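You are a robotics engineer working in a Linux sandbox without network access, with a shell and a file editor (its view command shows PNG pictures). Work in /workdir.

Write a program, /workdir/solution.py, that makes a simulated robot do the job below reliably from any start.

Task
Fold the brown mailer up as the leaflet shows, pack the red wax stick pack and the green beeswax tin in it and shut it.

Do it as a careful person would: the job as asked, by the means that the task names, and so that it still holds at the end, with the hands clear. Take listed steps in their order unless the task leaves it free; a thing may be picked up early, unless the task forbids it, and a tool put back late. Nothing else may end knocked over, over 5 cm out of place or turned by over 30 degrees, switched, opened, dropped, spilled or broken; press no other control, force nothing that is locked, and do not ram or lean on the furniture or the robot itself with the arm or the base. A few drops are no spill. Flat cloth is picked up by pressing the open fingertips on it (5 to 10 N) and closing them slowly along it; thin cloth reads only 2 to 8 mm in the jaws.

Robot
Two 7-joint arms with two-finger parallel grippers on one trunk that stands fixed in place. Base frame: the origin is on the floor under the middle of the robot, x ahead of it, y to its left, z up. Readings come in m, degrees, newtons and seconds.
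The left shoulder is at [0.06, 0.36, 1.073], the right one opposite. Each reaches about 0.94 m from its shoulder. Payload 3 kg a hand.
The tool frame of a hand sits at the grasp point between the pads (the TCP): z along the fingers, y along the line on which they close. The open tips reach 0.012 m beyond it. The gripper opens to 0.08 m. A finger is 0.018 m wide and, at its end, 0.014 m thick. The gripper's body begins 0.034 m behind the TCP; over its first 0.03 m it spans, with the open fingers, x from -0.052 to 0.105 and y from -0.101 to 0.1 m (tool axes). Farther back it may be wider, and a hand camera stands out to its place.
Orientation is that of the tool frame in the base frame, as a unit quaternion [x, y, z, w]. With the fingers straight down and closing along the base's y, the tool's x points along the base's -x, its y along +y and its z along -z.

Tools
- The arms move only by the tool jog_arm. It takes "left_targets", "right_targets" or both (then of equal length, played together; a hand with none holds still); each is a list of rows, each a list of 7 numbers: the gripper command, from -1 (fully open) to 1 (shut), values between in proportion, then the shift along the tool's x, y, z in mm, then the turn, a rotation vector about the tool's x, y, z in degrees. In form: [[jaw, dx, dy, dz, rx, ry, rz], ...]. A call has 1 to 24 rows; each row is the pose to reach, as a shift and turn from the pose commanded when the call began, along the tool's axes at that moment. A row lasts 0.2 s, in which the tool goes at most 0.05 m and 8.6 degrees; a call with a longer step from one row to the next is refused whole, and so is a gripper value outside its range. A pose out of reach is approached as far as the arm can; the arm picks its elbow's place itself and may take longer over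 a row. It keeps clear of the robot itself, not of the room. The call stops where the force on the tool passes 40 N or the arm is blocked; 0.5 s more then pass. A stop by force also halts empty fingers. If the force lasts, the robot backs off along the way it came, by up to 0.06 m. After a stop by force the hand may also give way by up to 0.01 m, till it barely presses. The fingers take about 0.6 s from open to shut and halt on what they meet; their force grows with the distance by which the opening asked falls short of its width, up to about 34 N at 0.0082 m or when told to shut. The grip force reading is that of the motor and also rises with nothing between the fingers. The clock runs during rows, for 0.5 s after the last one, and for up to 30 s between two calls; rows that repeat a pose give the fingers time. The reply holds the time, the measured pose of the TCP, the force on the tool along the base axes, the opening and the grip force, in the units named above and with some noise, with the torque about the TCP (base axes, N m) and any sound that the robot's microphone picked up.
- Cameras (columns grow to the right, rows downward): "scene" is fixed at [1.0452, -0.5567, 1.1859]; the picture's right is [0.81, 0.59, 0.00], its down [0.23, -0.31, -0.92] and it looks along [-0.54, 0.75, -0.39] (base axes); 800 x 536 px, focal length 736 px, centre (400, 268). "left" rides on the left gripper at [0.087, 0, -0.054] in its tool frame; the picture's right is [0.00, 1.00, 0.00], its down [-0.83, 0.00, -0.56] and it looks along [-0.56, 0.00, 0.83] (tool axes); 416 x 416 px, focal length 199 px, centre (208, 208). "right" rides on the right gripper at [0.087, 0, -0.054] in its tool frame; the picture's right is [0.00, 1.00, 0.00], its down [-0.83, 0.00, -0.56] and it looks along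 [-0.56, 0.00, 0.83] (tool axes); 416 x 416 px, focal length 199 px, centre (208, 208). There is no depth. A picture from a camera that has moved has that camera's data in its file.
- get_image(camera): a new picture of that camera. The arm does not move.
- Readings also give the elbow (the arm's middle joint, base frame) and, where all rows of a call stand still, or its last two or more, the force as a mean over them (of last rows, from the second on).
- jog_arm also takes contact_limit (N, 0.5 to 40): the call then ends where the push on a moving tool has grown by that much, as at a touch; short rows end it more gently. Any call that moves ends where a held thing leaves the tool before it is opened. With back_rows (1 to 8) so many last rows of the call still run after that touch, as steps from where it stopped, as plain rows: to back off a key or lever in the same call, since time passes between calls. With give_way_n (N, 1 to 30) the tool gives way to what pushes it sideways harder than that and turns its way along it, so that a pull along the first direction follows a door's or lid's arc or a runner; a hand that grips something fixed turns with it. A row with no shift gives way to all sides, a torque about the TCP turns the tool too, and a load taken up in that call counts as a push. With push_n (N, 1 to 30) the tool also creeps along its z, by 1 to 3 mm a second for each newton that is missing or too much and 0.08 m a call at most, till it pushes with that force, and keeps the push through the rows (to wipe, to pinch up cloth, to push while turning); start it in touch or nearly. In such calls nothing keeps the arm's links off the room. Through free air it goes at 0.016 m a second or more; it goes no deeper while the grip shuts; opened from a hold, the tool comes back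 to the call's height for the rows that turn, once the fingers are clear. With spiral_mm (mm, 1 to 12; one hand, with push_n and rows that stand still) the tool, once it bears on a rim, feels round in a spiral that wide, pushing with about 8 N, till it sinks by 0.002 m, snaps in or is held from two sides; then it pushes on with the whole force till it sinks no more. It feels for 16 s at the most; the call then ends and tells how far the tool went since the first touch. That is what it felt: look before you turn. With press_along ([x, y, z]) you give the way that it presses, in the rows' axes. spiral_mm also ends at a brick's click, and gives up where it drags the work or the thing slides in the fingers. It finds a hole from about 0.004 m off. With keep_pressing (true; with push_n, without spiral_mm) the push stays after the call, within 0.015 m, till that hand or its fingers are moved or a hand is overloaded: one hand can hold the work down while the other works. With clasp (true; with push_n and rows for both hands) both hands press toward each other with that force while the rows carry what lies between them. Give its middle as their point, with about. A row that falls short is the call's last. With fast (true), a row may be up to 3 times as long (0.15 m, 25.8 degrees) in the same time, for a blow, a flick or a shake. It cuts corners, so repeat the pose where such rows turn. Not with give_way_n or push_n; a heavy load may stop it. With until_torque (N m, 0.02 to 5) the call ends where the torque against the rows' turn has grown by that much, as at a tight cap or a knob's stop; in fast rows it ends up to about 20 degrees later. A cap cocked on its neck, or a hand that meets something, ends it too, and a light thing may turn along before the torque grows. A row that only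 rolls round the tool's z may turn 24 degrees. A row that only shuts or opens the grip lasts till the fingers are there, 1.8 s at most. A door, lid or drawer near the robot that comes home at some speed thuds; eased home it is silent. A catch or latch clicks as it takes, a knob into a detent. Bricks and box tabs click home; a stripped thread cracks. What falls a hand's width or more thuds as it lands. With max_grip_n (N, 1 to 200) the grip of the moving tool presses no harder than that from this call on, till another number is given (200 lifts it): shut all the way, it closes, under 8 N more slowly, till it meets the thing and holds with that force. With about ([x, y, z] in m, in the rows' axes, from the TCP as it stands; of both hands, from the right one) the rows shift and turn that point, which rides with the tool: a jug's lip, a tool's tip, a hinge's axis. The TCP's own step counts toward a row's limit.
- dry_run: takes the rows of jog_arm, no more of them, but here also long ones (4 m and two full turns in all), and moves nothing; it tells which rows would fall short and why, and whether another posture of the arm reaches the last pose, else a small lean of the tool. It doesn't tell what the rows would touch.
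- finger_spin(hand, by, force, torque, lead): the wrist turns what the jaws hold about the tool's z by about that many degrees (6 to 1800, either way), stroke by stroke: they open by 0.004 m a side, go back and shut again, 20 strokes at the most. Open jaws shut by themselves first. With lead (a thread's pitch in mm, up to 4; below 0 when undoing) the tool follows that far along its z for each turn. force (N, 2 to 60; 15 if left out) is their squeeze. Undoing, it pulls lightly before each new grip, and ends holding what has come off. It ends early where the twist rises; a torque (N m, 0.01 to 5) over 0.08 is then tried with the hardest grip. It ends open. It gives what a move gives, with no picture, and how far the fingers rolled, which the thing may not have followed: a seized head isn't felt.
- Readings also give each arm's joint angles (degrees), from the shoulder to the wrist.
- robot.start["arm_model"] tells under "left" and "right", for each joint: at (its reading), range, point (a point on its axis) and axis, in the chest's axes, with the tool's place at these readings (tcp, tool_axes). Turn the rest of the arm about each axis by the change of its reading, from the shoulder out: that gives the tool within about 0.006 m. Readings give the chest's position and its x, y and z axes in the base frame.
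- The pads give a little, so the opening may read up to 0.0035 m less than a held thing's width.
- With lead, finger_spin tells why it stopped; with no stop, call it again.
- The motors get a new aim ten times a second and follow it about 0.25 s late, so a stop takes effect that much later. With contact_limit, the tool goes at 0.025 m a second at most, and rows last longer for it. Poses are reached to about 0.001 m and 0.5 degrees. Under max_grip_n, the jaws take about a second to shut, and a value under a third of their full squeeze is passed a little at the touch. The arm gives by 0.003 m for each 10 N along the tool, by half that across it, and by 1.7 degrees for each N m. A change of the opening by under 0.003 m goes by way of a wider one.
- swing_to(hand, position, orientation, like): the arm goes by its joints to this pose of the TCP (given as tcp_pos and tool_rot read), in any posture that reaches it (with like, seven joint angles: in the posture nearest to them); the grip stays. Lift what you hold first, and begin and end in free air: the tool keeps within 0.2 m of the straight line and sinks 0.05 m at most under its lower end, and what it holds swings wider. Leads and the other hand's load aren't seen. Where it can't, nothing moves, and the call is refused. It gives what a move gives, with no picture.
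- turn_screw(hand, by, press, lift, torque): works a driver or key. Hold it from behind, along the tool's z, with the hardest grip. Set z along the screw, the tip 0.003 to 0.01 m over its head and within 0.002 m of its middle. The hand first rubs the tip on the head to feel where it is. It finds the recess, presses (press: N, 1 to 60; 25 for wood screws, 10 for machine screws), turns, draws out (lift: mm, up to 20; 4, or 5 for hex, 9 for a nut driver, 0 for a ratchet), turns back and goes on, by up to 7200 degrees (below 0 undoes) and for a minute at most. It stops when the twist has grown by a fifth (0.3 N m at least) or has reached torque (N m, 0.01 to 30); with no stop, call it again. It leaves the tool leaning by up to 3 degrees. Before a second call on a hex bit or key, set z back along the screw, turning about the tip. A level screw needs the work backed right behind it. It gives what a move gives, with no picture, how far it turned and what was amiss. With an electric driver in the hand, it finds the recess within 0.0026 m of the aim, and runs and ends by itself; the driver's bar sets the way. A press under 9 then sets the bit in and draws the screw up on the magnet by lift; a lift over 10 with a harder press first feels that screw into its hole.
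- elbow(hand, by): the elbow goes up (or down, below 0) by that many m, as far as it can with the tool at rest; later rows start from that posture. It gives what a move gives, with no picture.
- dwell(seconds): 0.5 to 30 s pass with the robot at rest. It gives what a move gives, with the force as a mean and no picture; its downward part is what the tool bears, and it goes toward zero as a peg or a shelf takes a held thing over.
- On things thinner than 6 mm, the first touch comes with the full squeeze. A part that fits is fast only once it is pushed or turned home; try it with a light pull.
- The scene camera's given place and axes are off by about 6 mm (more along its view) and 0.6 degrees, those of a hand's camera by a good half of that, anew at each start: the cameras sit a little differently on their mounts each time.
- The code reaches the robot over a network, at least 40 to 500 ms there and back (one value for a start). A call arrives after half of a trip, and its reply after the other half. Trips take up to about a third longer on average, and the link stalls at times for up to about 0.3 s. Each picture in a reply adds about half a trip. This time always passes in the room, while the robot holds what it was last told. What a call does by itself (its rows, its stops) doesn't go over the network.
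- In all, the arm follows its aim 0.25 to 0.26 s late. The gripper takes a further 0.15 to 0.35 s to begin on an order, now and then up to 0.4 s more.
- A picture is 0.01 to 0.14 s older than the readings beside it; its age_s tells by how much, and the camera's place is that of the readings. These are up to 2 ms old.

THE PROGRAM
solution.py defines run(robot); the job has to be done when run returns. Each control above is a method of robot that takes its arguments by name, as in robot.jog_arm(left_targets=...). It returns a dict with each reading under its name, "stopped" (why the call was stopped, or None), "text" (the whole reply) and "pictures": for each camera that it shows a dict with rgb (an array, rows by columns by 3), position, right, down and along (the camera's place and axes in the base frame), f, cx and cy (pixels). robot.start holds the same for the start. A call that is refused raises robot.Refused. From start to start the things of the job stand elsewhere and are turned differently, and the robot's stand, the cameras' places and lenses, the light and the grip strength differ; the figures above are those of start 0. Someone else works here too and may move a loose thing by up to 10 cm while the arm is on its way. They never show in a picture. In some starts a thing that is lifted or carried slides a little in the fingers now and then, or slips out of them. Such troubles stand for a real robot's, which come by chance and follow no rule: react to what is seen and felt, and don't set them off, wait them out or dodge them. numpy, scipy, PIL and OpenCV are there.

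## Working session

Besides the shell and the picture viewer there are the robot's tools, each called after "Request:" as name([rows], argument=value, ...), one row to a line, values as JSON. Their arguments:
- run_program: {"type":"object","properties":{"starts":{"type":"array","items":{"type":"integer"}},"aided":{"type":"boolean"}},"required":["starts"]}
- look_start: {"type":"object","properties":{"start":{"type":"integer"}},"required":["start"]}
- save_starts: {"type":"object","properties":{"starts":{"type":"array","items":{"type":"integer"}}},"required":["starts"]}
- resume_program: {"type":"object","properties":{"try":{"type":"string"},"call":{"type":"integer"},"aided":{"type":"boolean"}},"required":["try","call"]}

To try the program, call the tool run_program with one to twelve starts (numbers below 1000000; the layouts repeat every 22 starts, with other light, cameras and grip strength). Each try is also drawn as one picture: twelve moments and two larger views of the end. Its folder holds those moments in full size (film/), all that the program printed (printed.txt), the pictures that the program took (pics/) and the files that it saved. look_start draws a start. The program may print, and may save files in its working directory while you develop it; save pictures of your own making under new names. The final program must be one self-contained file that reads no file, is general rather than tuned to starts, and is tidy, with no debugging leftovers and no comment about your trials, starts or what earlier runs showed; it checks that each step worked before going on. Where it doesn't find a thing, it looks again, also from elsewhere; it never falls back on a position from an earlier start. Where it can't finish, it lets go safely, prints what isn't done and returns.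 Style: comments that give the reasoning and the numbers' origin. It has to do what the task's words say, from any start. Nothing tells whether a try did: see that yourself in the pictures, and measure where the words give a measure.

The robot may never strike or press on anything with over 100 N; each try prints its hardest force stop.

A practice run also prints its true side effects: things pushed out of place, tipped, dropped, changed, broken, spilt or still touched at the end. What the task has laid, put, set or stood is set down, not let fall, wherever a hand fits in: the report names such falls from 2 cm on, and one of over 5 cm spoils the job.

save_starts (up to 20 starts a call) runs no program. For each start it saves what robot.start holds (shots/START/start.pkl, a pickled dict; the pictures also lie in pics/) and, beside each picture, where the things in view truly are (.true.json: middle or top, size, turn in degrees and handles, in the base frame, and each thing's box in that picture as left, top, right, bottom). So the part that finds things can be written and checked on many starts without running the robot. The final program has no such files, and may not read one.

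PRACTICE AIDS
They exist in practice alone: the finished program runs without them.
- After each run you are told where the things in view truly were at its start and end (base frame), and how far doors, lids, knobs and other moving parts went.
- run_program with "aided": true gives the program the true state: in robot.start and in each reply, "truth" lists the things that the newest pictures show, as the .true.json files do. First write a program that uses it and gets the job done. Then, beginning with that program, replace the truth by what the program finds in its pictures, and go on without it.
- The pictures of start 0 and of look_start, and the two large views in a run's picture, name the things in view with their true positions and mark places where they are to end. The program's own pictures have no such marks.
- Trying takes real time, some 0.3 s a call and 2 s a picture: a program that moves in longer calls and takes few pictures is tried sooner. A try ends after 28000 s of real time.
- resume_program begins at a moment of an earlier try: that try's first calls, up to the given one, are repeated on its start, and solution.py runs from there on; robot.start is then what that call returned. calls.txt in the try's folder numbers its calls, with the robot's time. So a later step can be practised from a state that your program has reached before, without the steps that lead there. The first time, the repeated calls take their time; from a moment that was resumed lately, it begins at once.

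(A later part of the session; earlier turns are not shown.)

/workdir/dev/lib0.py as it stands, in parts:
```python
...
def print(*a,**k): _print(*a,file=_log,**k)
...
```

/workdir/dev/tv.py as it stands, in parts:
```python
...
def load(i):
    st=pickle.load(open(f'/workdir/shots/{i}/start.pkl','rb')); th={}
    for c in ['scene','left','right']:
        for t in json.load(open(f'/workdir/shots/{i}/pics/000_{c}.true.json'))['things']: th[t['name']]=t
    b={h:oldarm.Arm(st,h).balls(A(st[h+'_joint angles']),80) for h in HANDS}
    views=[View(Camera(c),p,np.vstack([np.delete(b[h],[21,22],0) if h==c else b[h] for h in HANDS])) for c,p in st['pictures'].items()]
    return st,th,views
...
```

```bash
cd /workdir/dev; cat fold.py
```

```text
from plan import *
CARD = 3.0
def other(h): return HANDS[h == 'left']
def fingers(B, p, lean=0, cam=-1, edge=0, off=0):
    """Hand that closes along X, leans toward +Y by lean, has its camera toward cam*Y; the tip's edge on side edge*Y, off mm along X, is at p."""
    R = axes((0, -sd(lean), -cd(lean)), (0, cam, 0))
    return B @ T(A(p, float) - R[:, 0] * 9 * edge * cam - A([off, 0, 0]), R)
def sideways(B, side): return B @ T(R=rot([0, 0, 1], -90 * side))
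def on_wall(hinge, out, r, a):
    """(y, z) of the outer face of a panel hinged at y=hinge that lay toward out*Y, r from the hinge, folded by a."""
    return hinge + out * (r * cd(a) + 1.5 * sd(a)), 1.5 + r * sd(a) - 1.5 * cd(a)
def up(M, z): return T((0, 0, z)) @ M
def toggle(g, P, edge, way, arc, away, far=6):
    """edge: the tip against the panel's end on the table; way: along the panel; arc(d): the path with the tip d beyond edge."""
    at = lambda z, back: T((0, 0, z) - back * way) @ edge
    for _ in range(3):
        g.move({P: at(7, far)}, step=20); g.move({P: at(3, far)}, step=1.5)
        if far > 6: g.move({P: at(3, 5)}, step=6)
        g.settle({P: at(0.7, 3.5)})
        g.press(P, 11, way, 2.3, 8); d = (g.cmd[P] - edge)[:3, 3] @ way; g.st(f'squeeze {d:.1f}')
        d = d + 2 if g.real else 4.5; path = arc(d)
        g.move({P: path[:3]}, step=2); g.move({P: path[3:]}, step=8, hold=1); g.st('toggled', P)
        if np.linalg.norm(g.force(P)) > 2: return d
        g.move({P: away}, step=15)
    raise Stop('a panel would not rise')
def front_wall(g, B, H):
    P = other(H)
    hold = lambda z, y=16: fingers(B, (0, y, z), 20, 1, 1)
    def push(r, a, lean, x=0): return fingers(B, (x, *on_wall(-51.5, -1, r, a)), -lean, -1, 1)
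    x = 45 if P == 'right' else -45
    g.enter({P: fingers(B, (0, -140, 150), 0, -1, 1), H: hold(150, 60)})
    g.move({H: [hold(40), hold(9)], P: [fingers(B, (0, -125, 40), 0, -1, 1), fingers(B, (0, -118, 7), 0, -1, 1)]}, opening={H: 60, P: 40})
    g.move({H: hold(1)}, step=1.2, hold=2)
    g.press(H, 20); g.move({H: T(-2.6 * B[:3, 1]) @ g.cmd[H]}, step=1, hold=1); g.press(H, 23); g.st('press')
    r = 60 - toggle(g, P, fingers(B, (0, -111.5, 0), 0, -1, 1), B[:3, 1], lambda d: [push(60 - d, a, 0) for a in (2, 5, 10, 20, 30, 38)], [push(75, 40, 0), push(75, 10, 0)])
    g.move({P: [push(r, 45, 0), push(r + 1, 51, 0), push(r + 3, 51, 0), push(62, 49, 0), push(70, 40, 5), push(70, 15, 20, x), push(64, 11, 20, x)]}, step=12); g.st('let go')
    g.move({P: [push(r, a, l, x) for r, a, l in ((57, 13, 20), (54, 22, 20), (52, 35, 22), (50, 50, 26), (47, 65, 28))]}, step=6)
    g.move({P: [push(45, a, 28, x) for a in (80, 95, 110, 125, 134)]}, step=10, hold=6); g.st('134')
    g.move({P: [push(45, a, 28, x) for a in (120, 105, 90, 75, 58)]}, step=12)
    g.move({P: [push(70, 52, 20, x), fingers(B, (0, -120, 130), -10)], H: [hold(20), hold(130, 110)]}); g.st('free', 'scene')
def back_start(g, B, H):
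    P = other(H)
    hold = lambda z: fingers(B, (0, 106, z), 28, 1, 1)
    def lift(r, a, lean): return fingers(B, (0, *on_wall(51.5, -1, r, a)), -lean, 1, 1)
    g.enter({P: fingers(B, (0, -120, 150), 0, 1), H: hold(130)})
    g.move({H: [hold(40), hold(9)], P: [fingers(B, (0, -100, 70), 0, 1, 1), fingers(B, (0, -100, 10), 0, 1, 1)]}, opening={H: 60, P: 40})
    g.move({H: hold(1)}, step=1.2, hold=1)
    g.press(H, 20); g.move({H: T(-2.6 * B[:3, 1]) @ g.cmd[H]}, step=1, hold=1); g.press(H, 23); g.st('press')
    r = 104.5 - toggle(g, P, fingers(B, (0, -53, 0), 0, 1, 1), B[:3, 1], lambda d: [lift(104.5 - d, a, l) for a, l in ((1.5, 0), (3, 0), (6, 0), (12, 0), (20, 0), (30, 4))], [lift(150, 25, 0), lift(152, 4, 0)], 46)
    g.move({P: [lift(r + d, a, l) for d, a, l in ((0, 40, 8), (0, 50, 12), (1, 60, 16), (1, 68, 18), (1, 78, 20))]}, step=10); g.dwell(4); g.st('75', 'scene')
    g.move({P: [lift(r + 3, 60, 20), lift(r + 5, 45, 20), lift(125, 38, 15)]}, step=12); g.st('free', 'scene')
    g.move({H: [hold(15), fingers(B, (0, 160, 90), 15, 1, 1), fingers(B, (0, 170, 220), 0, 1, 1)], P: [lift(160, 38, 10), fingers(B, (0, -120, 170), 0, 1), fingers(B, (0, -120, 220), 0, 1)]}, step=25); g.st('off', 'scene')
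def side_hold(B, m, a, z=0):
    y, zz = on_wall(51.5, -1, 87, a)
    return fingers(sideways(B, m), (-m * (y + 42), 185, zz + 3 + z), 20, 1, 1)
def behind_tuck(B, a, lean, cam, out=0):
    """The finger's face, 22 mm above its tip, at the tuck flap's edge."""
    return fingers(B, (0, 51.5 + 214.5 * cd(a) + out - 22 * sd(lean), 214.5 * sd(a) - 22 * cd(lean)), lean, cam, -1)
def behind(B, r, a, lean, cam=1): return fingers(B, (0, *on_wall(51.5, 1, r, a)), lean, cam, -1)
def back_more(g, B, H, m, cam):
    P = other(H); hold = lambda *a: side_hold(B, m, *a)
    g.enter({P: hold(50, 140), H: fingers(B, (0, 200, 240), 0, cam)})
    g.move({P: hold(50, 10), H: g.cmd[H]}, opening={P: 56, H: 0})
    g.move({P: [hold(a) for a in (45, 35, 25, 15, 5)]}, step=8); g.move({P: hold(0, -2)}, step=1.2, hold=2)
    g.press(P, 24); g.st('side', 'left')
    g.move({H: [up(behind_tuck(B, 33, 5, cam, 24), 60), behind_tuck(B, 33, 10, cam, 20)]}, step=30)
    g.move({H: [behind_tuck(B, a, l, cam) for a, l in ((35, 24), (45, 25), (55, 25), (65, 20), (78, 15), (90, 12))] + [behind(B, 190, a, l, cam) for a, l in ((102, 8), (115, 2), (133, -4))]}, step=18); g.dwell(3); g.st('126', 'scene')
    g.move({H: [behind(B, 195, a, l, cam) for a, l in ((110, 6), (92, 16), (75, 25), (58, 30))] + [fingers(B, (0, 205, 235), 0, cam)]}, step=30); g.st('free', 'scene')
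def back_wall(g, B, H):
    push = lambda *a: behind(B, *a)
    g.enter({H: fingers(B, (0, 205, 235), 0, 1)})
    g.move({H: [fingers(B, (0, 207, 125), 0, 1), fingers(B, (0, 170, 82), 24, 1), fingers(B, (0, 125, 47), 45, 1)]}, step=25); g.st('behind', 'scene')
    g.move({H: [push(50, a, l) for a, l in ((80, 45), (95, 36), (110, 25), (128, 18))]}, step=10); g.move({H: push(50, 141, 12)}, step=3, hold=1); g.st('141')
    g.press(H, 19, B[:3, :3] @ (0, -sd(146), cd(146)), 2, 4, 1.5); g.dwell(5); g.st('152', 'scene')
    g.move({H: [push(50, a, l) for a, l in ((140, 14), (130, 18), (110, 28), (90, 40), (75, 45))]}, step=8, hold=2); g.st('rel', 'scene')
    g.move({H: [fingers(B, (0, 120, 80), 35, 1), fingers(B, (0, 150, 160), 15, 1), fingers(B, (0, 150, 270), 0, 1)]})
def let_go(g, h, z=200): g.move({h: [up(g.cmd[h], d) for d in (2, 5, 10, z)]})
def drag(g, B, B2, h, m, a=62):
    def at(F, r):
        return F @ T((25, -51.5 - r * cd(a), 1.5 + r * sd(a)), axes((0, cd(a), -sd(a)), (m, 0, 0)))
    g.enter({h: up(at(B, 80), 60)})
    g.move({h: [at(B, 80), at(B, 40)]}, opening=36, step=25)
    g.move({h: g.cmd[h]}, opening=0, max_grip_n=20); g.st('pinched')
    g.move({h: [up(at(B, 40), 1), up(at(B2, 40), 1), at(B2, 40)]}, step=8, turn=3, hold=1); g.st('dragged', 'scene')
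    g.move({h: g.cmd[h]}, opening=36)
    g.move({h: [at(B2, 80), up(at(B2, 80), 60)]}, step=25)
def flap_hold(B, m, z=0): return fingers(sideways(B, m), (0, 168, CARD + z), 20, 1, 1)
def hold_flap(g, B, h, m):
    g.move({h: flap_hold(B, m, 7)}, opening=64); g.move({h: flap_hold(B, m, -2)}, step=1.2, hold=2); g.press(h, 25)
def front_more(g, B, P, m):
    def push(r, a, lean): return fingers(B, (m * 20, *on_wall(-51.5, -1, r, a)), -lean, -1, 1)
    g.enter({other(P): flap_hold(B, -m, 130), P: fingers(B, (m * 20, -140, 130), 0, -1, 1)})
    hold_flap(g, B, other(P), -m)
    g.move({P: [push(85, 30, 20), push(52, 35, 24)] + [push(45, a, 28) for a in (50, 65, 80, 95, 110, 128)]}, step=12, opening=40); g.move({P: push(45, 141, 28)}, step=3, hold=1)
    g.press(P, 20, B[:3, :3] @ (0, sd(146), cd(146)), 2, 4, 1.5); g.dwell(5); g.st('152', P)
    g.move({P: [push(45, a, 28) for a in (140, 130, 115, 100, 85, 66)]}, step=8); g.st('rel', P)
    g.move({P: fingers(B, (m * 60, -120, 110), -10)})
def one_finger(B, m, p, lean=0, yaw=0, k=1):
    """Open hand on side m, camera to the front (yaw 0) or outward (90); p (mirrored for m < 0) is the middle of the inner/front (k=1) or outer/back fingertip."""
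    R = rot([0, 0, 1], m * yaw) @ axes((0, sd(lean), -cd(lean)), (0, -1, 0))
    return B @ T((A(p, float) + 47 * k * A([cd(yaw), sd(yaw), 0])) * (m, 1, 1), R)
def on_ear(B, m, end, e):
    if end > 0: r, z, lean, yaw = np.interp(e, (55, 100, 140), (46, 41, 38)), 18, 28, np.clip(85 - 1.1 * e, 0, 85)
    else: r, z, lean, yaw = np.interp(e, (55, 100, 140), (44, 38, 36)), 19, np.interp(e, (100, 160), (28, 5)), 90
    n = A([sd(e), end * cd(e)]); depth = 7 * abs(n @ (cd(yaw), sd(yaw))) + 9 * cd(lean) * abs(n @ (-sd(yaw), cd(yaw)))
    return one_finger(B, m, (*((85, end * 51.5) + r * A([cd(e), -end * sd(e)]) + n * (1.5 + depth)), z), lean, yaw, end)
def ears(g, B, P, m, hold=False):
    g.enter({P: one_finger(B, m, (185, 60, 120), 15, 85), **({other(P): flap_hold(B, -m, 130)} if hold else {})})
    if hold: hold_flap(g, B, other(P), -m)
    for end in (1, -1):
        at = lambda e: on_ear(B, m, end, e)
        g.move({P: [one_finger(B, m, (x, end * y, z), lean, 88, end) for x, y, z, lean in ((165, 100, 70, 24), (145, 108, 30, 28), (125, 106, 19, 28))]}, opening=80, step=30)
        g.st('at ear', 'scene')
        g.move({P: [at(e) for e in (*range(-10, 160, 15), 165)]}, step=10); g.dwell(2); g.st('165', ['scene',P])
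        g.move({P: [at(e) for e in (150, 135, 120, 105, 90)]}, step=8)
        g.move({P: [one_finger(B, m, (125, end * 12, 30), 28, 45 - 45 * end, end), one_finger(B, m, (175, -20, 85), 15, 45 - 45 * end, end)]}, step=25); g.st('free', 'scene')
def upright(g, B, P, m):
    at = lambda r, a: fingers(B, (m * 35, *on_wall(-51.5, -1, r, a)), -15, -1, 1)
    g.enter({P: fingers(B, (m * 60, -95, 110), -15)})
    g.move({P: at(50, 62)}, opening=40); g.move({P: [at(48, 80), at(46, 96)]}, step=4, hold=2); g.move({P: at(46, 82)}, step=3); g.st('front up', 'scene')
    g.move({P: [fingers(B, (m * 35, -80, 90), -15), fingers(B, (0, -20, 250))]})
def upright2(g, B, P, m):
    at = lambda y, z: fingers(B, (m * 25, y, z), -8, -1, -1)
    g.enter({P: at(20, 235)})
    g.move({P: [at(135, 235), at(135, 185)]})
    g.move({P: [at(85, 195), at(33, 195)]}, step=12, hold=2); g.move({P: at(66, 195)}, step=6); g.st('back up', 'scene')
    g.move({P: [at(75, 240), fingers(B, (m * 200, 0, 240))]})
ROLL = 44
def side(B, m, x, z, lean, y=-22):
    """Hand on side m that closes along X and leans outward, the middle between its tips at (m*x, y, z)."""
    return B @ T((m * x, y, z), axes((-m * sd(lean), 0, -cd(lean)), (0, -1, 0)))
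def on_flap(B, m, outer, bend, r, lean):
    """The inner fingertip on the inner wall's outer face, r from its hinge."""
    a = outer + 2 * bend
    p = A([88.3, 1.5]) + sum(l * A([cd(t), sd(t)]) for l, t in ((61.1, outer), (6.7, outer + bend), (r, a)))
    n = A([sd(a), -cd(a)]); u = A([cd(lean), -sd(lean)])
    return side(B, m, *(p + n * (1.5 + 7 * abs(n @ u)) + u * (ROLL / 2 + 7)), lean)
def astride(B, m, z, lean, opening=ROLL, x=91):
    """The outer finger's inner corner on the upright outer wall."""
    return side(B, m, x - opening / 2 * cd(lean), z + opening / 2 * sd(lean), lean)
def lift_side(g, B, P, m, rise):
    H = other(P)
    edge = lambda x, z: side(B, m, x + ROLL / 2 + 14, z, 0)
    g.enter({P: edge(220, 140)})
    g.move({P: edge(223, 30), }, opening=ROLL)
    if g.real: g.move({H: T(2.6 * m * B[:3, 0]) @ g.cmd[H]}, step=1)
    arc = lambda d, angles=(2, 5, 10, 20, 32, 45): [edge(149.4 + 6.7 * cd(a / 2) + (57.9 - d) * cd(a) + .8 * sd(a), 1.5 + 6.7 * sd(a / 2) + (57.9 - d) * sd(a) - .8 * cd(a)) for a in angles]
    d = toggle(g, P, edge(214, 0), -m * B[:3, 0], arc, [edge(215, 50), edge(225, 30)])
    g.move({P: arc(d, (58, 70))}, step=8, hold=1); g.st('70', P)
    g.move({P: [edge(182, 62), edge(205, 55), edge(222, 30), edge(219, 4)]}, step=15); g.st('let go', P)
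    tip = lambda x, z, lean: side(B, m, x + (ROLL / 2 + 14) * cd(lean), z - (ROLL / 2 + 14) * sd(lean), lean)
    g.move({P: [tip(213, 4, 0), tip(207, 13, 5), tip(195, 24, 12), tip(178, 33, 18), tip(163, 41, 22)]}, step=8); g.st('pass 2', P)
    g.move({P: [tip(x, z + k * rise, l) for x, z, k, l in ((151, 54, .4, 25), (136, 73, .8, 28), (116, 85, 1, 30))]}, step=10); g.st('half', P)
    g.move({P: [tip(90, 87 + .8 * rise, 30)]}, step=10); g.st('3/4', P)
    g.move({P: [tip(62, 80 + .3 * rise, 30), astride(B, m, 42, 30)]}, step=8); g.st('level', P)
    g.move({H: [up(g.cmd[H], 6), T(-50 * m * B[:3, 0]) @ up(g.cmd[H], 50)]}, step=25)
    g.move({P: [astride(B, m, 34, 20), astride(B, m, 26, 8), astride(B, m, 25, 0)]}, step=4, turn=3); g.st('down', P)
def bear_down(g, h, newtons):
    """Press down, shifting sideways so that no side force builds up."""
    F = g.force(h); g.move({h: T(np.r_[F[:2] / 2.6, -min(3, (newtons - F[2]) / 3)]) @ g.cmd[h]}, step=1.5, hold=2)
def latch(g, B, h, m):
    st = lambda t: g.st(f'{t} {g.width(h):.1f} f{g.last[h + "_finger_force"]}', h)
    g.move({h: g.cmd[h]}, opening=8.8, hold=5, max_grip_n=200); st('shut')
    g.move({h: astride(B, m, 19, 0)}, step=2, hold=2)
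    for n in (16, 21, 25, 28, 30, 30):
        bear_down(g, h, n); st('down')
        if (inv(B) @ g.pose(h))[2, 3] < 18.4: break
    bear_down(g, h, 29); bear_down(g, h, 29); st('home')
    g.move({h: astride(B, m, 21, 0)}, step=3, hold=1); st('eased')
    g.move({h: g.cmd[h]}, opening=30, hold=2); g.st('open', h)
    g.move({h: up(g.cmd[h], 65)}, step=25); g.st('off', [h, 'scene'])
def hold_wall(g, B, h, m):
    at = lambda z: side(B, m, 85 + 47, z, 0)
    g.move({h: at(87)}, opening=80); g.move({h: at(70)}, step=8); g.move({h: at(63)}, step=1.2, hold=1); g.press(h, 25); g.st('wall held', h)
def over(p, yaw, z, off=0):
    """Hand that points down at p, its camera toward yaw, shifted by off toward the camera."""
    R = axes((0, 0, -1), (cd(yaw), sd(yaw), 0)); return T(A([*p[:2], 740 + z]) + off * R[:, 0], R)
def pick(g, h, p, yaw, off):
    g.enter({h: over(p, yaw, 120, off)})
    g.move({h: over(p, yaw, 30, off)}, opening=80); g.move({h: over(p, yaw, 6, off)}, step=8, hold=1)
    g.move({h: g.cmd[h]}, opening=0, max_grip_n=20); g.st(f'gripped {g.width(h)}', h)
    g.move({h: [over(p, yaw, 15, off), over(p, yaw, 130, off)]}, step=25); g.st(f'lifted {g.width(h)}', h)
def put(g, B, h, x, y, z, lean, opening):
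    m = np.sign(x); at = lambda dz: side(B, m, abs(x), z + dz, -lean, y)
    g.enter({h: at(110)})
    g.move({h: at(70)}, step=25); g.move({h: at(0)}, step=8, hold=1); g.st('down', h)
    g.move({h: g.cmd[h]}, opening=opening, hold=2); g.st('released', h)
    g.move({h: [at(70), at(110)]}, step=20); g.st('up', h)
def shift(g, B, B2, h, m):
    at = lambda F, z: side(F, m, 85, z, 0, -15)
    g.enter({h: at(B, 110)})
    g.move({h: at(B, 38)}, opening=36, step=25); g.move({h: g.cmd[h]}, opening=0, max_grip_n=20)
    g.move({h: [at(B, 39), at(B2, 39), at(B2, 38)]}, step=8, turn=3, hold=1)
    g.move({h: g.cmd[h]}, opening=36, max_grip_n=200); g.move({h: at(B2, 110)}, step=25); g.st('shifted', 'scene')
def hold_front(g, B, h, m):
    at = lambda z: fingers(B, (m * 42, -51.5, z))
    g.move({h: at(68)}, opening=60); g.move({h: at(60)}, step=1.2, hold=1); g.press(h, 25); g.st('front held', h)
def from_side(B, m, x, y, z, lean=62):
    """Hand on side m that closes along Y, camera up."""
    return B @ T((m * x, y, z), axes((-m * sd(lean), 0, -cd(lean)), (0, 0, 1)))
def wing(g, B, P, m):
    H = other(P); at = lambda x, y, z=108: from_side(B, m, x, y, z)
    push = lambda w, r: at(77 + r * cd(w) + 1.5 * sd(w) + 4.2, 51.5 - r * sd(w) + 1.5 * cd(w) + 34)
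    g.enter({P: at(175, 90, 150), H: fingers(B, (-m * 42, -60, 130))})
    hold_front(g, B, H, -m)
    g.move({P: [at(150, 97, 120), at(116, 95)]}, opening=40, step=20); g.st('at wing', 'scene')
    g.move({P: [push(w, 35) for w in (0, 15, 30, 45)]}, step=5); g.st('45', 'scene')
    g.move({P: [push(60, 38), push(75, 41), push(90, 43), at(66, 43), at(48, 47)]}, step=7); g.st('140', 'scene')
    g.move({P: at(48, 48)}, opening=8, hold=3); g.dwell(4); g.st(f'pinched {g.width(P)}', 'scene')
    g.move({P: g.cmd[P]}, opening=40)
    g.move({P: [at(66, 44), at(95, 44), at(130, 30, 130)]}, step=12); g.st('free', 'scene')
    let_go(g, H, 70)
def on_tuck(lid, tuck, r):
    a = lid + tuck
    return 51.5 - 99.7 * sd(lid) - r * sd(a) + 1.5 * cd(a), 62.3 + 99.7 * cd(lid) + r * cd(a) + 1.5 * sd(a)
def across(B, m, y, z, lean=0):
    """Hand that closes along Y and leans to the front, camera toward side m."""
    return B @ T((m * 20, y, z), axes((0, sd(lean), -cd(lean)), (m, 0, 0)))
def on_ridge(B, m, lid, tuck, lean, opening=32):
    """The back fingertip on the lid, the front one on the tuck flap."""
    n = A([(cd(a), sd(a)) for a in (lid, lid + tuck)]); ridge = (51.5 - 99.7 * sd(lid), 62.3 + 99.7 * cd(lid))
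    return across(B, m, *(ridge + np.linalg.solve(n, 1.5 + opening / 2 * (n @ (cd(lean), sd(lean))) * (-1, 1))), lean)
def shut(g, B, P, m, back):
    H = other(P); hold = lambda z: from_side(B, -m, 86.5 - 9 * cd(68), -10, z + 9 * sd(68), 68)
    def rim(a, dz=0):
        y, z = on_tuck(0, a, 54); return across(B, m, y + 39 + back * max(0, 1 - a / 20), z + dz)
    g.enter({P: rim(0, 40), H: hold(110)})
    g.move({H: hold(71), P: rim(0, 7)}, opening={H: 46, P: 66}, step=20); g.move({H: hold(63)}, step=1.2, hold=1); g.press(H, 22); g.st('held', ['scene', P])
    g.move({P: rim(0, -1)}, step=1.2, hold=1); g.st('on rim', 'scene')
    g.move({P: [rim(a, -1) for a in (10, 20, 30, 40)]}, step=3); g.st('40', 'scene')
    g.move({P: [rim(a) for a in (50, 62, 75, 90)] + [across(B, m, 41, 152)]}, step=6, hold=1); g.st('105', 'scene')
    g.move({P: g.cmd[P]}, opening=32); g.st('closed', 'scene')
    for lid, tuck, lean in ((8, 112, 0), (20, 112, 3), (35, 115, 10), (50, 119, 18), (60, 120, 22), (68, 114, 22)):
        g.move({P: on_ridge(B, m, lid, tuck, lean)}, step=6); g.st(f'{lid},{tuck}', 'scene')
    g.move({P: g.cmd[P]}, opening=44); g.st('open', 'scene')
    g.move({P: across(B, m, -40, 90, 5)}, step=5); g.st('90', 'scene')
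    g.move({P: across(B, m, -40, 70)}, step=4); g.st('70', 'scene'); g.move({P: across(B, m, -40, 63)}, step=1.5, hold=1); g.press(P, 12, most=2); g.dwell(4); g.st('pressed', 'scene')
    let_go(g, P, 100); g.st('free', 'scene'); g.move({H: [up(g.cmd[H], 8), from_side(B, -m, 140, -10, 130, 68)]}); g.dwell(15); g.st('shut', ['scene', P])
def roles(B):
    return HANDS if B[1, 0] > -sd(85) and B[0, 0] > 0 else HANDS[::-1]
```

```bash
cd /workdir/dev; cat dbg.py exp.py tv.py virt.py reach.py viz.py; cat S M; cat ../solution.py
```

```text
import os, pickle, builtins
from plan import *
np.set_printoptions(precision=2, suppress=True, linewidth=200)
_log = open('log.txt', 'w', buffering=1) if 'runs' in os.getcwd() else None
def log(*a): builtins.print(*a, file=_log)
AB = {'lid': 'lid', 'front wall': 'F', 'back wall': 'B', 'tuck flap': 'T'}
class DRig(Rig):
    strict = True
    def __init__(s, robot):
        s.things = {}; s.n = 0; s.B = np.eye(4); super().__init__(robot); s.n = 0; s.note = log
        if 'arm_model' in robot.start: pickle.dump({k: v for k, v in robot.start.items() if k in ('arm_model', 'chest position', 'chest axes')}, open('/workdir/dev/model.pkl', 'wb'))
        st = robot.start if 'arm_model' in robot.start else pickle.load(open('/workdir/dev/model.pkl', 'rb'))
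        s.arm = {h: Arm(st, h) for h in HANDS}
    def take(s, rep):
        s.n += 1
        for t in rep.get('truth') or []:
            s.things[t['name']] = dict(t, t=rep.get('t'))
        l = s.things.get('mailer leaflet')
        if l: s.L = T([l['centre'][0] * 1000, l['centre'][1] * 1000, 740], rot([0, 0, 1], l['yaw']))
        note = [l for l in rep['text'].split('\n') if l.strip() and not l.startswith(('t:', 'left_', 'right_', 'left j', 'right j', 'chest', 'stops so', 'stopped in'))] if 'arm_model' not in rep and not rep.get('pictures') else []
        if note: log(f'  [{s.n}] note:', ' / '.join(note)[:200])
        if rep.get('stopped'): log(f'  [{s.n}] STOP', rep['stopped'].replace('the force on the tool passed its limit','limit').replace('(the readings are from after the stop); the commanded pose is now the measured one','')[:150])
        return super().take(rep)
    def move(s, *a, **k):
        ok = super().move(*a, **k)
        if not ok and not s.last['stopped']: log(f'  [{s.n}] SHORT', [np.round(s.last[h + '_joint angles']) for h in HANDS])
        if not ok and s.strict: s.st('failed', 'scene'); raise Stop('failed')
        return ok
    def box(s):
        m = s.things['brown mailer']; return T([m['centre'][0] * 1000, m['centre'][1] * 1000, 740], rot([0, 0, 1], m['yaw'])) @ T((0, -51.5 * (1 - cd(m['tilt'])) - 1.5 * sd(m['tilt']), 0))
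    def ang(s, n): return s.things.get('brown mailer ' + n, {}).get('now', float('nan'))
    def st(s, tag='', cam=None):
        for c in ([cam] if isinstance(cam, str) else cam or []): s.look(c)
        ab = lambda n: AB.get(n[13:]) or ''.join(w[0] for w in n.split()[2:])
        o = [f"{h[0]}({','.join(f'{v:.1f}' if abs(v)<9.9 else f'{v:.0f}' for v in (inv(s.B) @ s.pose(h))[:3, 3])}|{','.join(f'{v:.0f}' for v in s.B[:3, :3].T @ s.force(h)+0.0)})" for h in HANDS]
        a = ' '.join(f"{ab(n)}={t['now']:.0f}{'' if t['t'] == s.last['t'] else '?'}" for n, t in sorted(s.things.items()) if abs(t.get('now', 0)) > 1.5)
        m = s.things.get('brown mailer'); b = ''
        if m:
            c = (inv(s.B) @ A([*(A(m['centre']) * 1000), 1]))[:3]; dy = m['yaw'] - np.degrees(np.arctan2(s.B[1, 0], s.B[0, 0]))
            b = f"box({c[0]:.0f},{c[1]:.0f},{c[2]:.0f}) {dy:.0f} t{m['tilt']}{'' if m['t'] == s.last['t'] else '?'}"
        for n in ('left', 'right'):
            try: o_, t_, i_ = [s.ang(f'{n} {w}') for w in ('outer wall', 'wall top', 'inner wall')]
            except KeyError: continue
            if o_ > 80 and t_ > 30 and t_ < 120: b += ' tab %.2f,%.2f' % tuple(A([88.3, 1.5]) + sum(l * A([cd(t), sd(t)]) for l, t in ((61.1, o_), (6.5, o_ + t_), (62.2, o_ + t_ + i_))))
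        log(f"[{s.n}] {s.last['t']:.0f}s {tag}", *o, a, b)
from dbg import *
from fold import *
def fresh(g):
    g.look('scene'); B=g.B=g.box(); g.solids=[(B@T((0,0,32)),(90,53,32)),(B@T((0,51.5,140)),(128,6,77)),(B@T((0,25,110)),(80,26,45))]; return g.B
def need(g,name,lo,hi=200):
    if not lo<=g.ang(name)<=hi: raise Stop(f'{name} {g.ang(name)}')
def walls(g):
    B=fresh(g)
    perform(g, front_wall, [(B, h) for h in roles(B)]); B=fresh(g)
    perform(g, back_start, [(B, h) for h in roles(B)]); B=fresh(g); need(g,'back wall',20)
def walls2(g):
    B=fresh(g)
    args = perform(g, back_more, [(B, h, m * (1 if h == 'left' else -1), cam) for cam in (1,-1) for m in (1, -1) for h in roles(B)])
    perform(g, back_wall, [args[:2]]); let_go(g, other(args[1])); B=fresh(g); g.st('CHECKPOINT walls'); need(g,'back wall',75)
def place(g):
    B=fresh(g); B2=T((566,-55,740),rot([0,0,1],-90))
    perform(g, drag, [(B,B2,h,m,g.ang('front wall')) for h in HANDS[::-1] for m in (1,-1)]); B=fresh(g); g.st('CHECKPOINT dragged')
def ears1(g):
    B=fresh(g); perform(g, ears, [(B,'right',1)]); let_go(g,'left',130); B=fresh(g); g.st('CHECKPOINT ears')
    need(g,'right back ear',70); need(g,'right front ear',70)
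def ears2(g):
    B=fresh(g); perform(g, ears, [(B,'left',-1,True)]); g.st('CHECKPOINT ears2'); need(g,'left back ear',70); need(g,'left front ear',70)
def side1(g):
    B=fresh(g); perform(g, upright, [(B,'left',-1)]); perform(g, upright2, [(B,'left',-1)])
    perform(g, lift_side, [(B,'left',-1)]); g.st('CHECKPOINT rolled'); finish(g,B,'left',-1)
def sideA(g):
    B=fresh(g); perform(g, lift_side, [(B,'left',-1,13)]); need(g,'left outer wall',80); finish(g,B,'left',-1); need(g,'left wall top',70)
def sideB(g):
    g.move({'right':T(6*g.cmd['right'][:3,1]*np.sign(g.cmd['right'][0,1]))@g.cmd['right']},step=3); let_go(g,'right',130); B=fresh(g); hold_wall(g,B,'left',-1); B=fresh(g)
    perform(g, lift_side, [(B,'right',1,3)]); need(g,'right outer wall',80); latch(g,B,'right',1); need(g,'right wall top',75); let_go(g,'left',80); g.st('CHECKPOINT formed','scene')
def finA(g):
    B=fresh(g); g.open['left']=ROLL; g.move({'left':up(g.cmd['left'],3)},step=2); finish(g,B,'left',-1); need(g,'left wall top',70)
def closeups(g):
    B=fresh(g); h='right'; out=[]
    def step(g):
        g.enter({h: fingers(B,(80,60,120),0,-1)})
        for x,y in ((85,55),(150,10),(210,55),(90,-10)):
            g.move({h: fingers(B,(x,y,12),0,-1)},opening=80,hold=2)
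            if g.real: out.append(g.look(h))
    perform(g,step,[()]); pickle.dump((B,out),open('close.pkl','wb'))
def outward(g):
    B=fresh(g); h='left'
    def step(g):
        g.enter({h: fingers(B,(-100,-30,200),0,-1)})
        g.move({h: [fingers(B,(-20,-30,110),0,-1),fingers(B,(-20,-30,45),0,-1)]},opening=40); g.move({h: fingers(B,(-20,-38,45),0,-1)},step=3)
        for i in range(8):
            g.move({h: fingers(B,(-20,-39.5-i*.8,45),0,-1)},step=1,hold=1); g.st('out',h)
            if g.real and g.ang('front wall')<89.8: break
        g.move({h: [fingers(B,(-20,-32,45),0,-1),fingers(B,(-20,-32,130),0,-1)]},step=20); g.st('out',h)
    perform(g,step,[()])
def aside(g): g.move({'right':[up(g.cmd['right'],100),T((450,-330,1000),g.cmd['right'][:3,:3])]})
def goods(g):
    g.move({'right':T((450,-330,1000),g.cmd['right'][:3,:3])})
    for name,yaws,off,place in (('red wax stick pack',(0,180),8,(-34,-6,17,10,52)),('green beeswax tin',range(0,360,60),0,(21,-6,22.5,0,61))):
        g.look('left'); B=fresh(g); t=g.things[name]; p=A(t['centre'])*1000
        perform(g,pick,[('left',p,t['yaw']+y,off) for y in yaws]); B=fresh(g)
        perform(g,put,[(B,'left',*place)]); t=g.things[name]; log(name,(inv(B)@A([*A(t['centre'])*1000,1]))[:3],t['yaw'],t['tilt'])
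    g.st('CHECKPOINT goods','scene')
def wings(g):
    for P,m in (('right',1),('left',-1)):
        B=fresh(g); perform(g,wing,[(B,P,m)]); need(g,('left','right')[m>0]+' lid wing',60)
    g.st('CHECKPOINT wings','scene')
def lid(g):
    B=fresh(g); perform(g,shut,[(B,'right',1,-154*sd(g.ang('lid')))])
def again(g):
    B=fresh(g); perform(g,shift,[(B,T((525,-70,740),rot([0,0,1],-90)),'left',-1)])
def run(robot):
    g=DRig(robot)
    for f in (lid,): f(g)
def run(robot):
    g=DRig(robot); B=g.box(); c=(B@A([0,70,0,1]))[:3]; out=[robot.start['pictures']]
    look=lambda s,az,r,z: T(c+(-r*cd(az),s*r*sd(az),z),axes((0,0,-1),(-cd(az),s*sd(az),0)))
    g.strict=False
    g.move({h:up(g.cmd[h],80) for h in HANDS})
    g.move({'left':look(1,75,170,320),'right':look(-1,75,170,320)},hold=1); out.append({k:g.look(k) for k in ('left','right','scene')})
    pickle.dump((out,g.things),open('survey.pkl','wb'))
import sys,pickle,json,time; sys.path.insert(0,'/workdir/src')
from c_sight import *
import arm as oldarm
np.set_printoptions(precision=1,suppress=True,linewidth=180)
def load(i):
    st=pickle.load(open(f'/workdir/shots/{i}/start.pkl','rb')); th={}
    for c in ['scene','left','right']:
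        for t in json.load(open(f'/workdir/shots/{i}/pics/000_{c}.true.json'))['things']: th[t['name']]=t
    b={h:oldarm.Arm(st,h).balls(A(st[h+'_joint angles']),80) for h in HANDS}
    views=[View(Camera(c),p,np.vstack([np.delete(b[h],[21,22],0) if h==c else b[h] for h in HANDS])) for c,p in st['pictures'].items()]
    return st,th,views
def tp(t): return A([t['centre'][0]*1000,t['centre'][1]*1000,t['yaw']])
def st3(m): return A([m['x'],m['y'],m['yaw']])
def overlay(v,pic,things):
    im=np.ascontiguousarray(pic['rgb'][...,::-1])
    for m in things:
        _,_,uv,n=contour(v,list(m.slabs().values()),8); miss=colour_step(v,m.colour,uv,n,4)
        for p,e in zip(uv,miss): cv2.circle(im,tuple(np.round(p*8).astype(int)),8,(0,255,0) if abs(e)<1.5 else (0,0,255),-1,shift=3)
    return im
if __name__=='__main__':
  for i in range(22):
    st,th,views=load(i); m=Mailer('m'); t=time.time()
    s=search(m,views,3,range(-180,180,5),6); e0=st3(m)-tp(th['brown mailer'])
    fit(m,views,dict(x=30,y=30,yaw=10),(20,12)); q=fit(m,views,dict(x=30,y=30,yaw=10),calibrate=True); e=st3(m)-tp(th['brown mailer']); o=f'{i:2d} {s:.2f} {e0} {q[0]:.2f} {q[1]} {e}'
    for g,n in zip(make_goods(),('red wax stick pack','green beeswax tin')):
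        s=search(g,views,g.height-3,range(0,180,10) if g.colour=='red' else [0],3); q=fit(g,views,dict(x=20,y=20,**({'yaw':15} if g.colour=='red' else {})),(8,6,4,4)); e=st3(g)-tp(th[n]); e[2]=wrap(e[2],180)*(g.colour=='red'); o+=f' | {s:.2f} {q[0]:.2f} {q[1]} {e}'
    print(o,f'{time.time()-t:.1f}s')
from lay import *
from plan import *
class VRig(Rig):
    """Kinematics only; reports clearances per tagged stretch."""
    def __init__(s, i):
        s.start, s.th, s.B = layout(i); s.arm = {h: Arm(s.start, h) for h in HANDS}
        s.q = {h: A(s.start[h + '_joint angles']) for h in HANDS}; s.cmd = {h: s.arm[h].fk(s.q[h])[0] for h in HANDS}
        s.open = {h: 80 for h in HANDS}; s.rep = []; s.reset(); s.last = {'stopped': None}
        l = s.th.get('mailer leaflet'); s.L = T([l['centre'][0] * 1000, l['centre'][1] * 1000, 740], rot([0, 0, 1], l['yaw'])) if l else None
    def reset(s): s.w = dict(c=(999, ''), e=(0, ''), leaf=(999, ''), lim=(999, ''), tab=(999, ''))
    def note(s, *a):
        if len(a) == 4 and 'sw' in str(a[2]) or a[-2:-1] == ('none',): s.why = ' '.join(map(str, a))
    def press(s, *a, **k): return True
    def pose(s, h): return s.cmd[h]
    def joints(s, h): return s.q[h]
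    def width(s, h): return s.open[h]
    def force(s, h): return A([0, 0, 0.])
    def swing(s, h, M, q):
        q0 = s.q[h]
        for t in np.linspace(0, 1, 12): s.q[h] = q0 * (1 - t) + q * t; s.check()
        s.cmd[h] = M; s.st('swing' + h[0])
    def check(s):
        b = {h: s.arm[h].balls(s.q[h], s.open[h]) for h in HANDS}; c, (m, n) = clearance(*b.values())
        s.w['c'] = min(s.w['c'], (c, PART[m] + '/' + PART[n]))
        for h in HANDS:
            mg = np.minimum(s.q[h] - s.arm[h].range[:, 0], s.arm[h].range[:, 1] - s.q[h]); s.w['lim'] = min(s.w['lim'], (mg.min(), h[0] + str(mg.argmin() + 1)))
            d = b[h][6:, 2] - b[h][6:, 3] - 740; s.w['tab'] = min(s.w['tab'], (d.min(), h[0] + PART[6 + d.argmin()]))
            if s.L is not None:
                p = (b[h][:, :3] - s.L[:3, 3]) @ s.L[:3, :3]; o = p - (0, -60, 0); u = A([0, sd(22), cd(22)])
                near = np.outer(np.clip(o @ u, 0, 318), u); near[:, 0] = np.clip(p[:, 0], -210, 210)
                d = np.linalg.norm(o - near, axis=1) - b[h][:, 3]; s.w['leaf'] = min(s.w['leaf'], (d.min(), h[0] + PART[d.argmin()]))
    def move(s, paths, opening=None, **kw):
        paths = {h: ([w] if isinstance(w, np.ndarray) else list(w)) for h, w in paths.items()}
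        if opening is not None:
            for h in paths: s.open[h] = opening.get(h, s.open[h]) if isinstance(opening, dict) else opening
        for i in range(max(map(len, paths.values()))):
            to = {h: w[min(i, len(w) - 1)] for h, w in paths.items()}; at = dict(s.cmd)
            n = int(max(max(gap(at[h], to[h])[0] / 40, gap(at[h], to[h])[1] / 10) for h in to)) + 1
            for k in range(n):
                for h in to:
                    s.q[h], e = s.arm[h].ik(s.q[h], lerp(at[h], to[h], (k + 1) / n)); s.w['e'] = max(s.w['e'], (e, h[0]))
                s.check()
            s.cmd.update(to)
        return True
    def dwell(s, seconds): pass
    def look(s, cam): pass
    def st(s, tag='', cam=None): s.rep.append((tag, s.w)); s.reset()
    def summary(s):
        s.st('end'); o = []
        for k, f in (('c', min), ('leaf', min), ('tab', min), ('lim', min), ('e', max)):
            t, w = f(s.rep, key=lambda r: r[1][k]); o.append(f'{k} {w[k][0]:.0f} {w[k][1]}@{t}' if k != 'e' or w[k][0] > 1.5 else '')
        s.rep = []; return ' | '.join(o)
import sys,re
from virt import *
from fold import *
g=VRig(16); g.L=None
def sc(step,variants):
    best=-99
    for a in variants:
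        s,qs,why=plan(g,step,*a)
        if qs is not None: best=max(best,min(map(int,re.findall(r'[LRc] (-?\d+)',why))))
        if best>=20: break
    return min(best,40)
which=sys.argv[1]
for yaw in {'1':(-30,-45,-60,-75,-90),'2':(-90,-75,-60,-45)}[which]:
    print('yaw',yaw,flush=True)
    for x in (640,580,520,460,400):
        row=[]
        for y in (80,0,-80,-160):
            B=T((x,y,740),rot([0,0,1],yaw))
            if which=='1':
                r=[sc(front_wall,[(B,h) for h in HANDS]),sc(back_start,[(B,h) for h in HANDS]),sc(back_more,[(B,h,1 if h=='left' else -1,1) for h in HANDS]),sc(back_wall,[(B,h) for h in HANDS])]
            else:
                r=[sc(front_more,[(B,'right',1),(B,'left',-1)])]+[sc(ears,[(B,h,m,True)]) for h,m in (('left',-1),('right',1))]+[sc(wing,[(B,h,m)]) for h,m in (('left',-1),('right',1))]+[sc(shut,[(B,'right',1,0),(B,'left',-1,0)])]
            row.append(' '.join(f'{v:3d}' for v in r))
        print(x,' | '.join(row),flush=True)
from lib0 import *
def proj(p,X):
    d=X-A(p['position']); z=d@A(p['along'])
    return np.stack([p['cx']+p['f']*(d@A(p['right']))/z,p['cy']+p['f']*(d@A(p['down']))/z],-1),z
def ortho(p,B,x0,x1,y0,y1,res,z=0.003):
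    xs=np.arange(x0,x1,res); ys=np.arange(y1,y0,-res); X,Y=np.meshgrid(xs,ys)
    P=np.stack([X,Y,X*0+z],-1)@B[:3,:3].T+B[:3,3]; uv,zz=proj(p,P); uv[zz<0.01]=-10
    return cv2.remap(p['rgb'][...,::-1].copy(),uv[...,0].astype('f4')-.5,uv[...,1].astype('f4')-.5,cv2.INTER_CUBIC)
def truth(i):
    th={}
    for c in ['scene','left','right']:
        for t in json.load(open(f'/workdir/shots/{i}/pics/000_{c}.true.json'))['things']: th[t['name']]=t
    return th
def boxof(th):
    m=th['brown mailer']; return T([*m['centre'][:2],0.74],rot([0,0,1],m['yaw']))
#!/bin/bash
# short log of newest run: S [lines] [width] [hand to drop]
cd /workdir/runs; n=$(ls | tail -1 | cut -d_ -f1)
for r in ${n}_*; do echo "== $r $(date +%T)"; tail -n ${1:-60} $r/log.txt | sed -E "s/ ${3:-x}\([^)]*\)//; s/\?//g; s/-0,/0,/g; s/ (B|F|[lr][fb]e|[lr](iw|ow|wt))=(89|90|91|92)//g; s/ tab 8[0-9.]*,0\.[0-9]*//g; s/; the commanded.*//" | cut -c1-${2:-200}; done
#!/usr/bin/env python3
# M run cols scale names... : mosaic of a run's pictures into pics/v.png ; name may be n (index among pics, negative ok)
import sys,glob,cv2,numpy as np
run=sorted(glob.glob(f'/workdir/runs/{sys.argv[1]}*'))[-1]; cols=int(sys.argv[2]); sc=float(sys.argv[3]); fs=sorted(glob.glob(run+'/pics/*.png')); ims=[]
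for n in sys.argv[4:]:
    crop=None
    if ':' in n: n,c=n.split(':'); crop=list(map(int,c.split(',')))
    f=fs[int(n)] if n.startswith('-') else (glob.glob(f'{run}/pics/{n}*.png')+glob.glob(f'{run}/film/{n[1:]}*.png'))[0]
    im=cv2.imread(f)
    if crop: im=im[crop[1]:crop[3],crop[0]:crop[2]]
    im=cv2.resize(im,None,fx=sc,fy=sc,interpolation=cv2.INTER_CUBIC if sc>1 else cv2.INTER_AREA); cv2.putText(im,f.split('/')[-1][:-4],(4,16),0,.55,(0,255,255),2); ims.append(im)
h=max(i.shape[0] for i in ims); w=max(i.shape[1] for i in ims); ims=[np.pad(i,((0,h-i.shape[0]),(0,w-i.shape[1]),(0,0))) for i in ims]
while len(ims)%cols: ims.append(ims[0]*0)
cv2.imwrite('/workdir/pics/v.png',np.vstack([np.hstack(ims[i:i+cols]) for i in range(0,len(ims),cols)]))
import sys; sys.path.insert(0,'/workdir/dev')
import exp, rig
def run(robot):
    try: exp.run(robot)
    except rig.Stop as e: print(e)
```

View /workdir/pics/all.png

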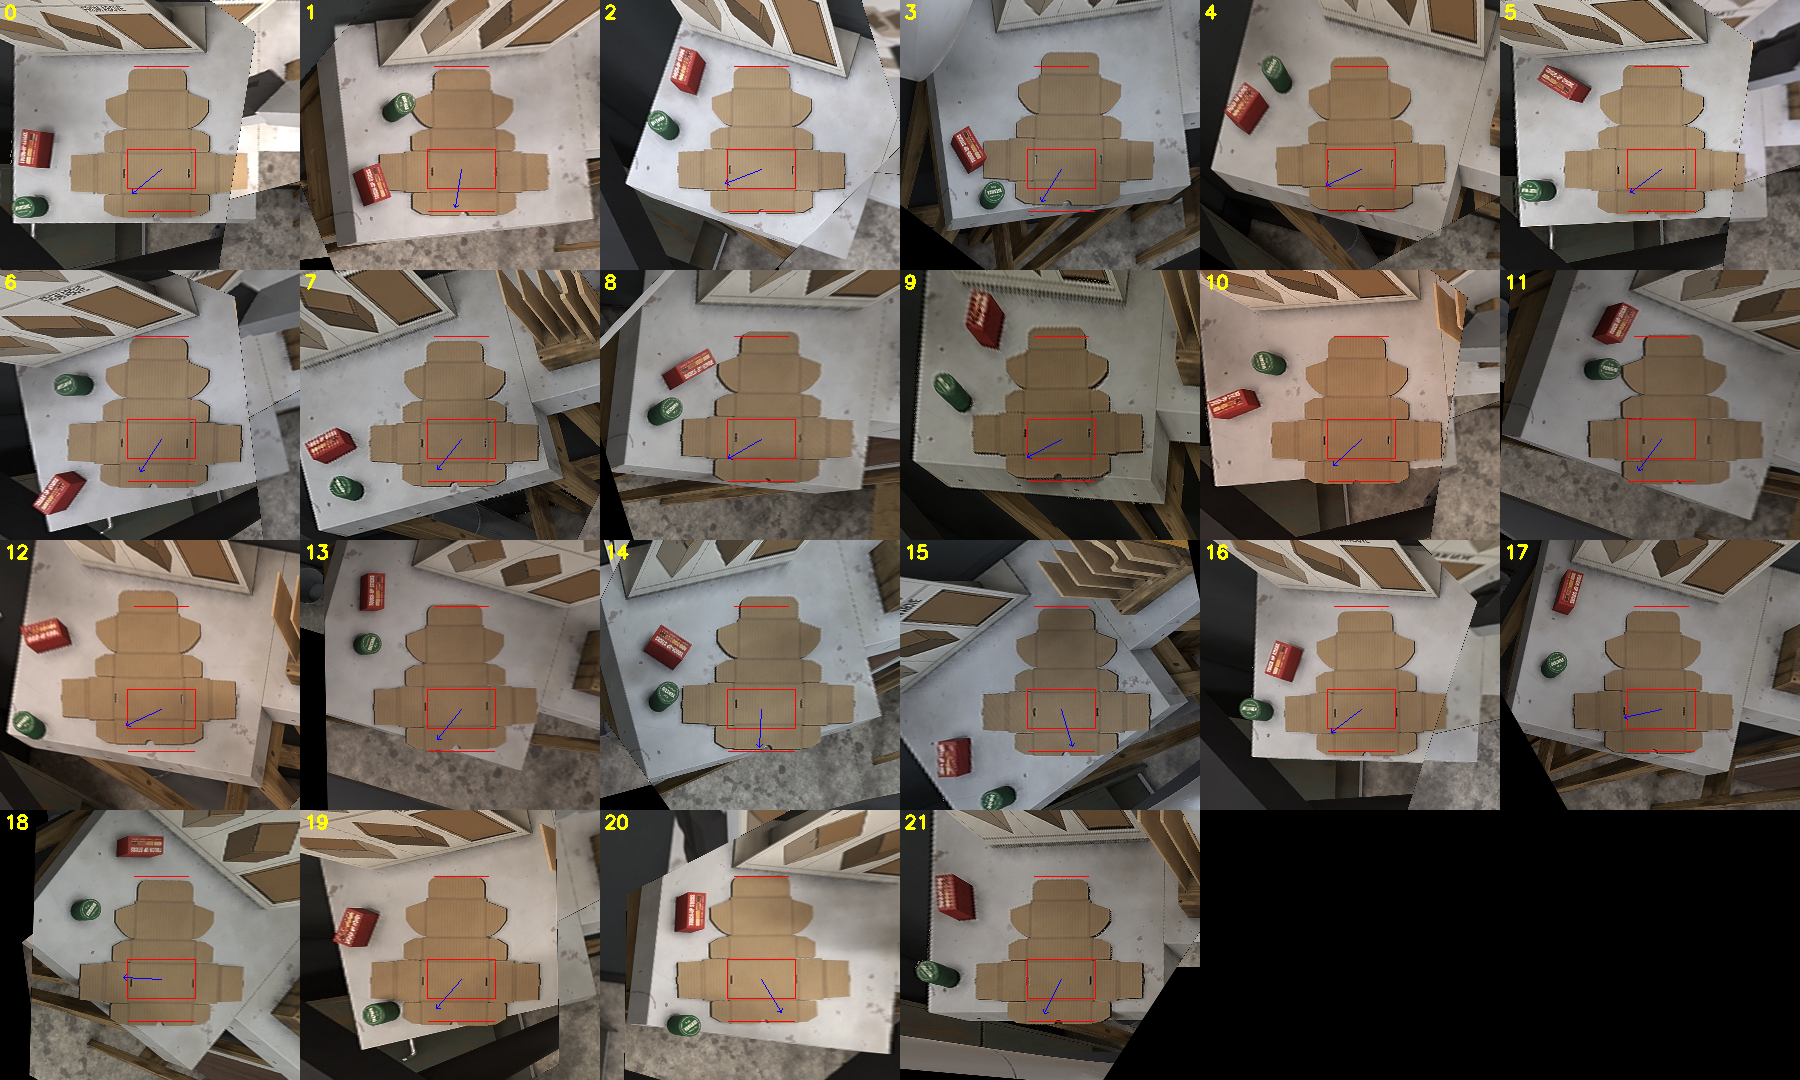

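```bash
cd /workdir; ls runs | tail -6; ls runs/073_start*/ | head -30; python3 - <<'E'
import json
for t in json.load(open('/workdir/shots/16/pics/000_scene.true.json'))['things']: print(json.dumps(t)[:330])
E
```

```text
071_start16
072_start16
073_start1
073_start17
073_start21
073_start9
runs/073_start1/:
calls.txt
film
film.png
log.txt
pics
printed.txt
solution.py

runs/073_start17/:
calls.txt
film
film.png
log.txt
pics
printed.txt
solution.py

runs/073_start21/:
calls.txt
film
film.png
log.txt
pics
printed.txt
solution.py

runs/073_start9/:
calls.txt
film
{"name": "brown mailer", "centre": [0.532, -0.045, 0.741], "size": [0.176, 0.103, 0.003], "yaw": -43.0, "tilt": 0, "foot_top_z": [0.74, 0.743], "box": [301, 368, 443, 474]}
{"name": "red wax stick pack", "centre": [0.471, 0.191, 0.748], "size": [0.09, 0.044, 0.017], "yaw": 27.0, "tilt": 0, "foot_top_z": [0.74, 0.757], "box": [383, 303, 451, 328]}
{"name": "brown mailer inside", "top": [0.534, -0.042, 0.743], "size": [0.132, 0.076], "yaw": -43.0}
{"name": "green beeswax tin", "centre": [0.334, 0.148, 0.749], "size": [0.054, 0.054, 0.018], "yaw": -48.0, "tilt": 0, "foot_top_z": [0.74, 0.758], "box": [296, 294, 335, 320]}
{"name": "brown mailer right front ear", "centre": [0.556, -0.177, 0.741], "handles": [[0.571, -0.186, 0.741]], "moves": "turns", "axis": [-0.68, -0.74, 0.0], "pivot": [0.538, -0.164, 0.741], "now": -0.0, "shut_open": [90.0, 0.0], "box": [279, 471, 350, 515]}
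{"name": "brown mailer front wall", "centre": [0.476, -0.105, 0.741], "moves": "turns", "axis": [-0.74, 0.68, 0.0], "pivot": [0.497, -0.083, 0.741], "now": 0.0, "shut_open": [90.0, 0.0], "box": [250, 384, 341, 486]}
{"name": "brown mailer right outer wall", "centre": [0.619, -0.126, 0.741], "moves": "turns", "axis": [-0.68, -0.74, 0.0], "pivot": [0.597, -0.105, 0.741], "now": -0.0, "shut_open": [90.0, 0.0], "box": [342, 451, 471, 516]}
{"name": "brown mailer right wall top", "centre": [0.644, -0.149, 0.741], "moves": "turns", "axis": [-0.68, -0.74, 0.0], "pivot": [0.642, -0.146, 0.741], "now": -0.0, "shut_open": [90.0, 0.0], "box": [363, 489, 469, 518]}
{"name": "brown mailer right inner wall", "centre": [0.668, -0.171, 0.741], "handles": [[0.685, -0.186, 0.741]], "moves": "turns", "axis": [-0.68, -0.74, 0.0], "pivot": [0.647, -0.151, 0.741], "now": -0.0, "shut_open": [90.0, 0.0], "box": [365, 494, 494, 536]}
{"name": "brown mailer left lid wing", "centre": [0.569, 0.142, 0.741], "handles": [[0.559, 0.164, 0.741]], "moves": "turns", "axis": [0.68, 0.74, 0.0], "pivot": [0.584, 0.125, 0.741], "now": 0.0, "shut_open": [90.0, 0.0], "box": [438, 336, 507, 363]}
{"name": "brown mailer left back ear", "centre": [0.507, 0.087, 0.741], "handles": [[0.492, 0.096, 0.741]], "moves": "turns", "axis": [0.68, 0.74, 0.0], "pivot": [0.525, 0.073, 0.741], "now": 0.0, "shut_open": [90.0, 0.0], "box": [379, 346, 433, 369]}
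{"name": "brown mailer right back ear", "centre": [0.665, -0.059, 0.741], "handles": [[0.675, -0.073, 0.741]], "moves": "turns", "axis": [-0.68, -0.74, 0.0], "pivot": [0.65, -0.042, 0.741], "now": 0.0, "shut_open": [90.0, 0.0], "box": [445, 437, 504, 478]}
{"name": "mailer leaflet", "centre": [0.778, 0.236, 0.887], "size": [0.42, 0.121, 0.295], "yaw": -47.0, "tilt": 0, "foot_top_z": [0.74, 1.035], "box": [538, 91, 800, 465]}
{"name": "brown mailer left inner wall", "centre": [0.395, 0.081, 0.741], "handles": [[0.378, 0.096, 0.741]], "moves": "turns", "axis": [0.68, 0.74, 0.0], "pivot": [0.417, 0.06, 0.741], "now": -0.0, "shut_open": [90.0, 0.0], "box": [286, 325, 368, 356]}
{"name": "brown mailer left front ear", "centre": [0.398, -0.032, 0.741], "handles": [[0.388, -0.017, 0.741]], "moves": "turns", "axis": [0.68, 0.74, 0.0], "pivot": [0.413, -0.049, 0.741], "now": -0.0, "shut_open": [90.0, 0.0], "box": [250, 366, 300, 393]}
{"name": "brown mailer back wall", "centre": [0.587, 0.015, 0.741], "moves": "turns", "axis": [0.74, -0.68, 0.0], "pivot": [0.567, -0.007, 0.741], "now": -0.0, "shut_open": [90.0, 0.0], "box": [388, 361, 498, 450]}
```

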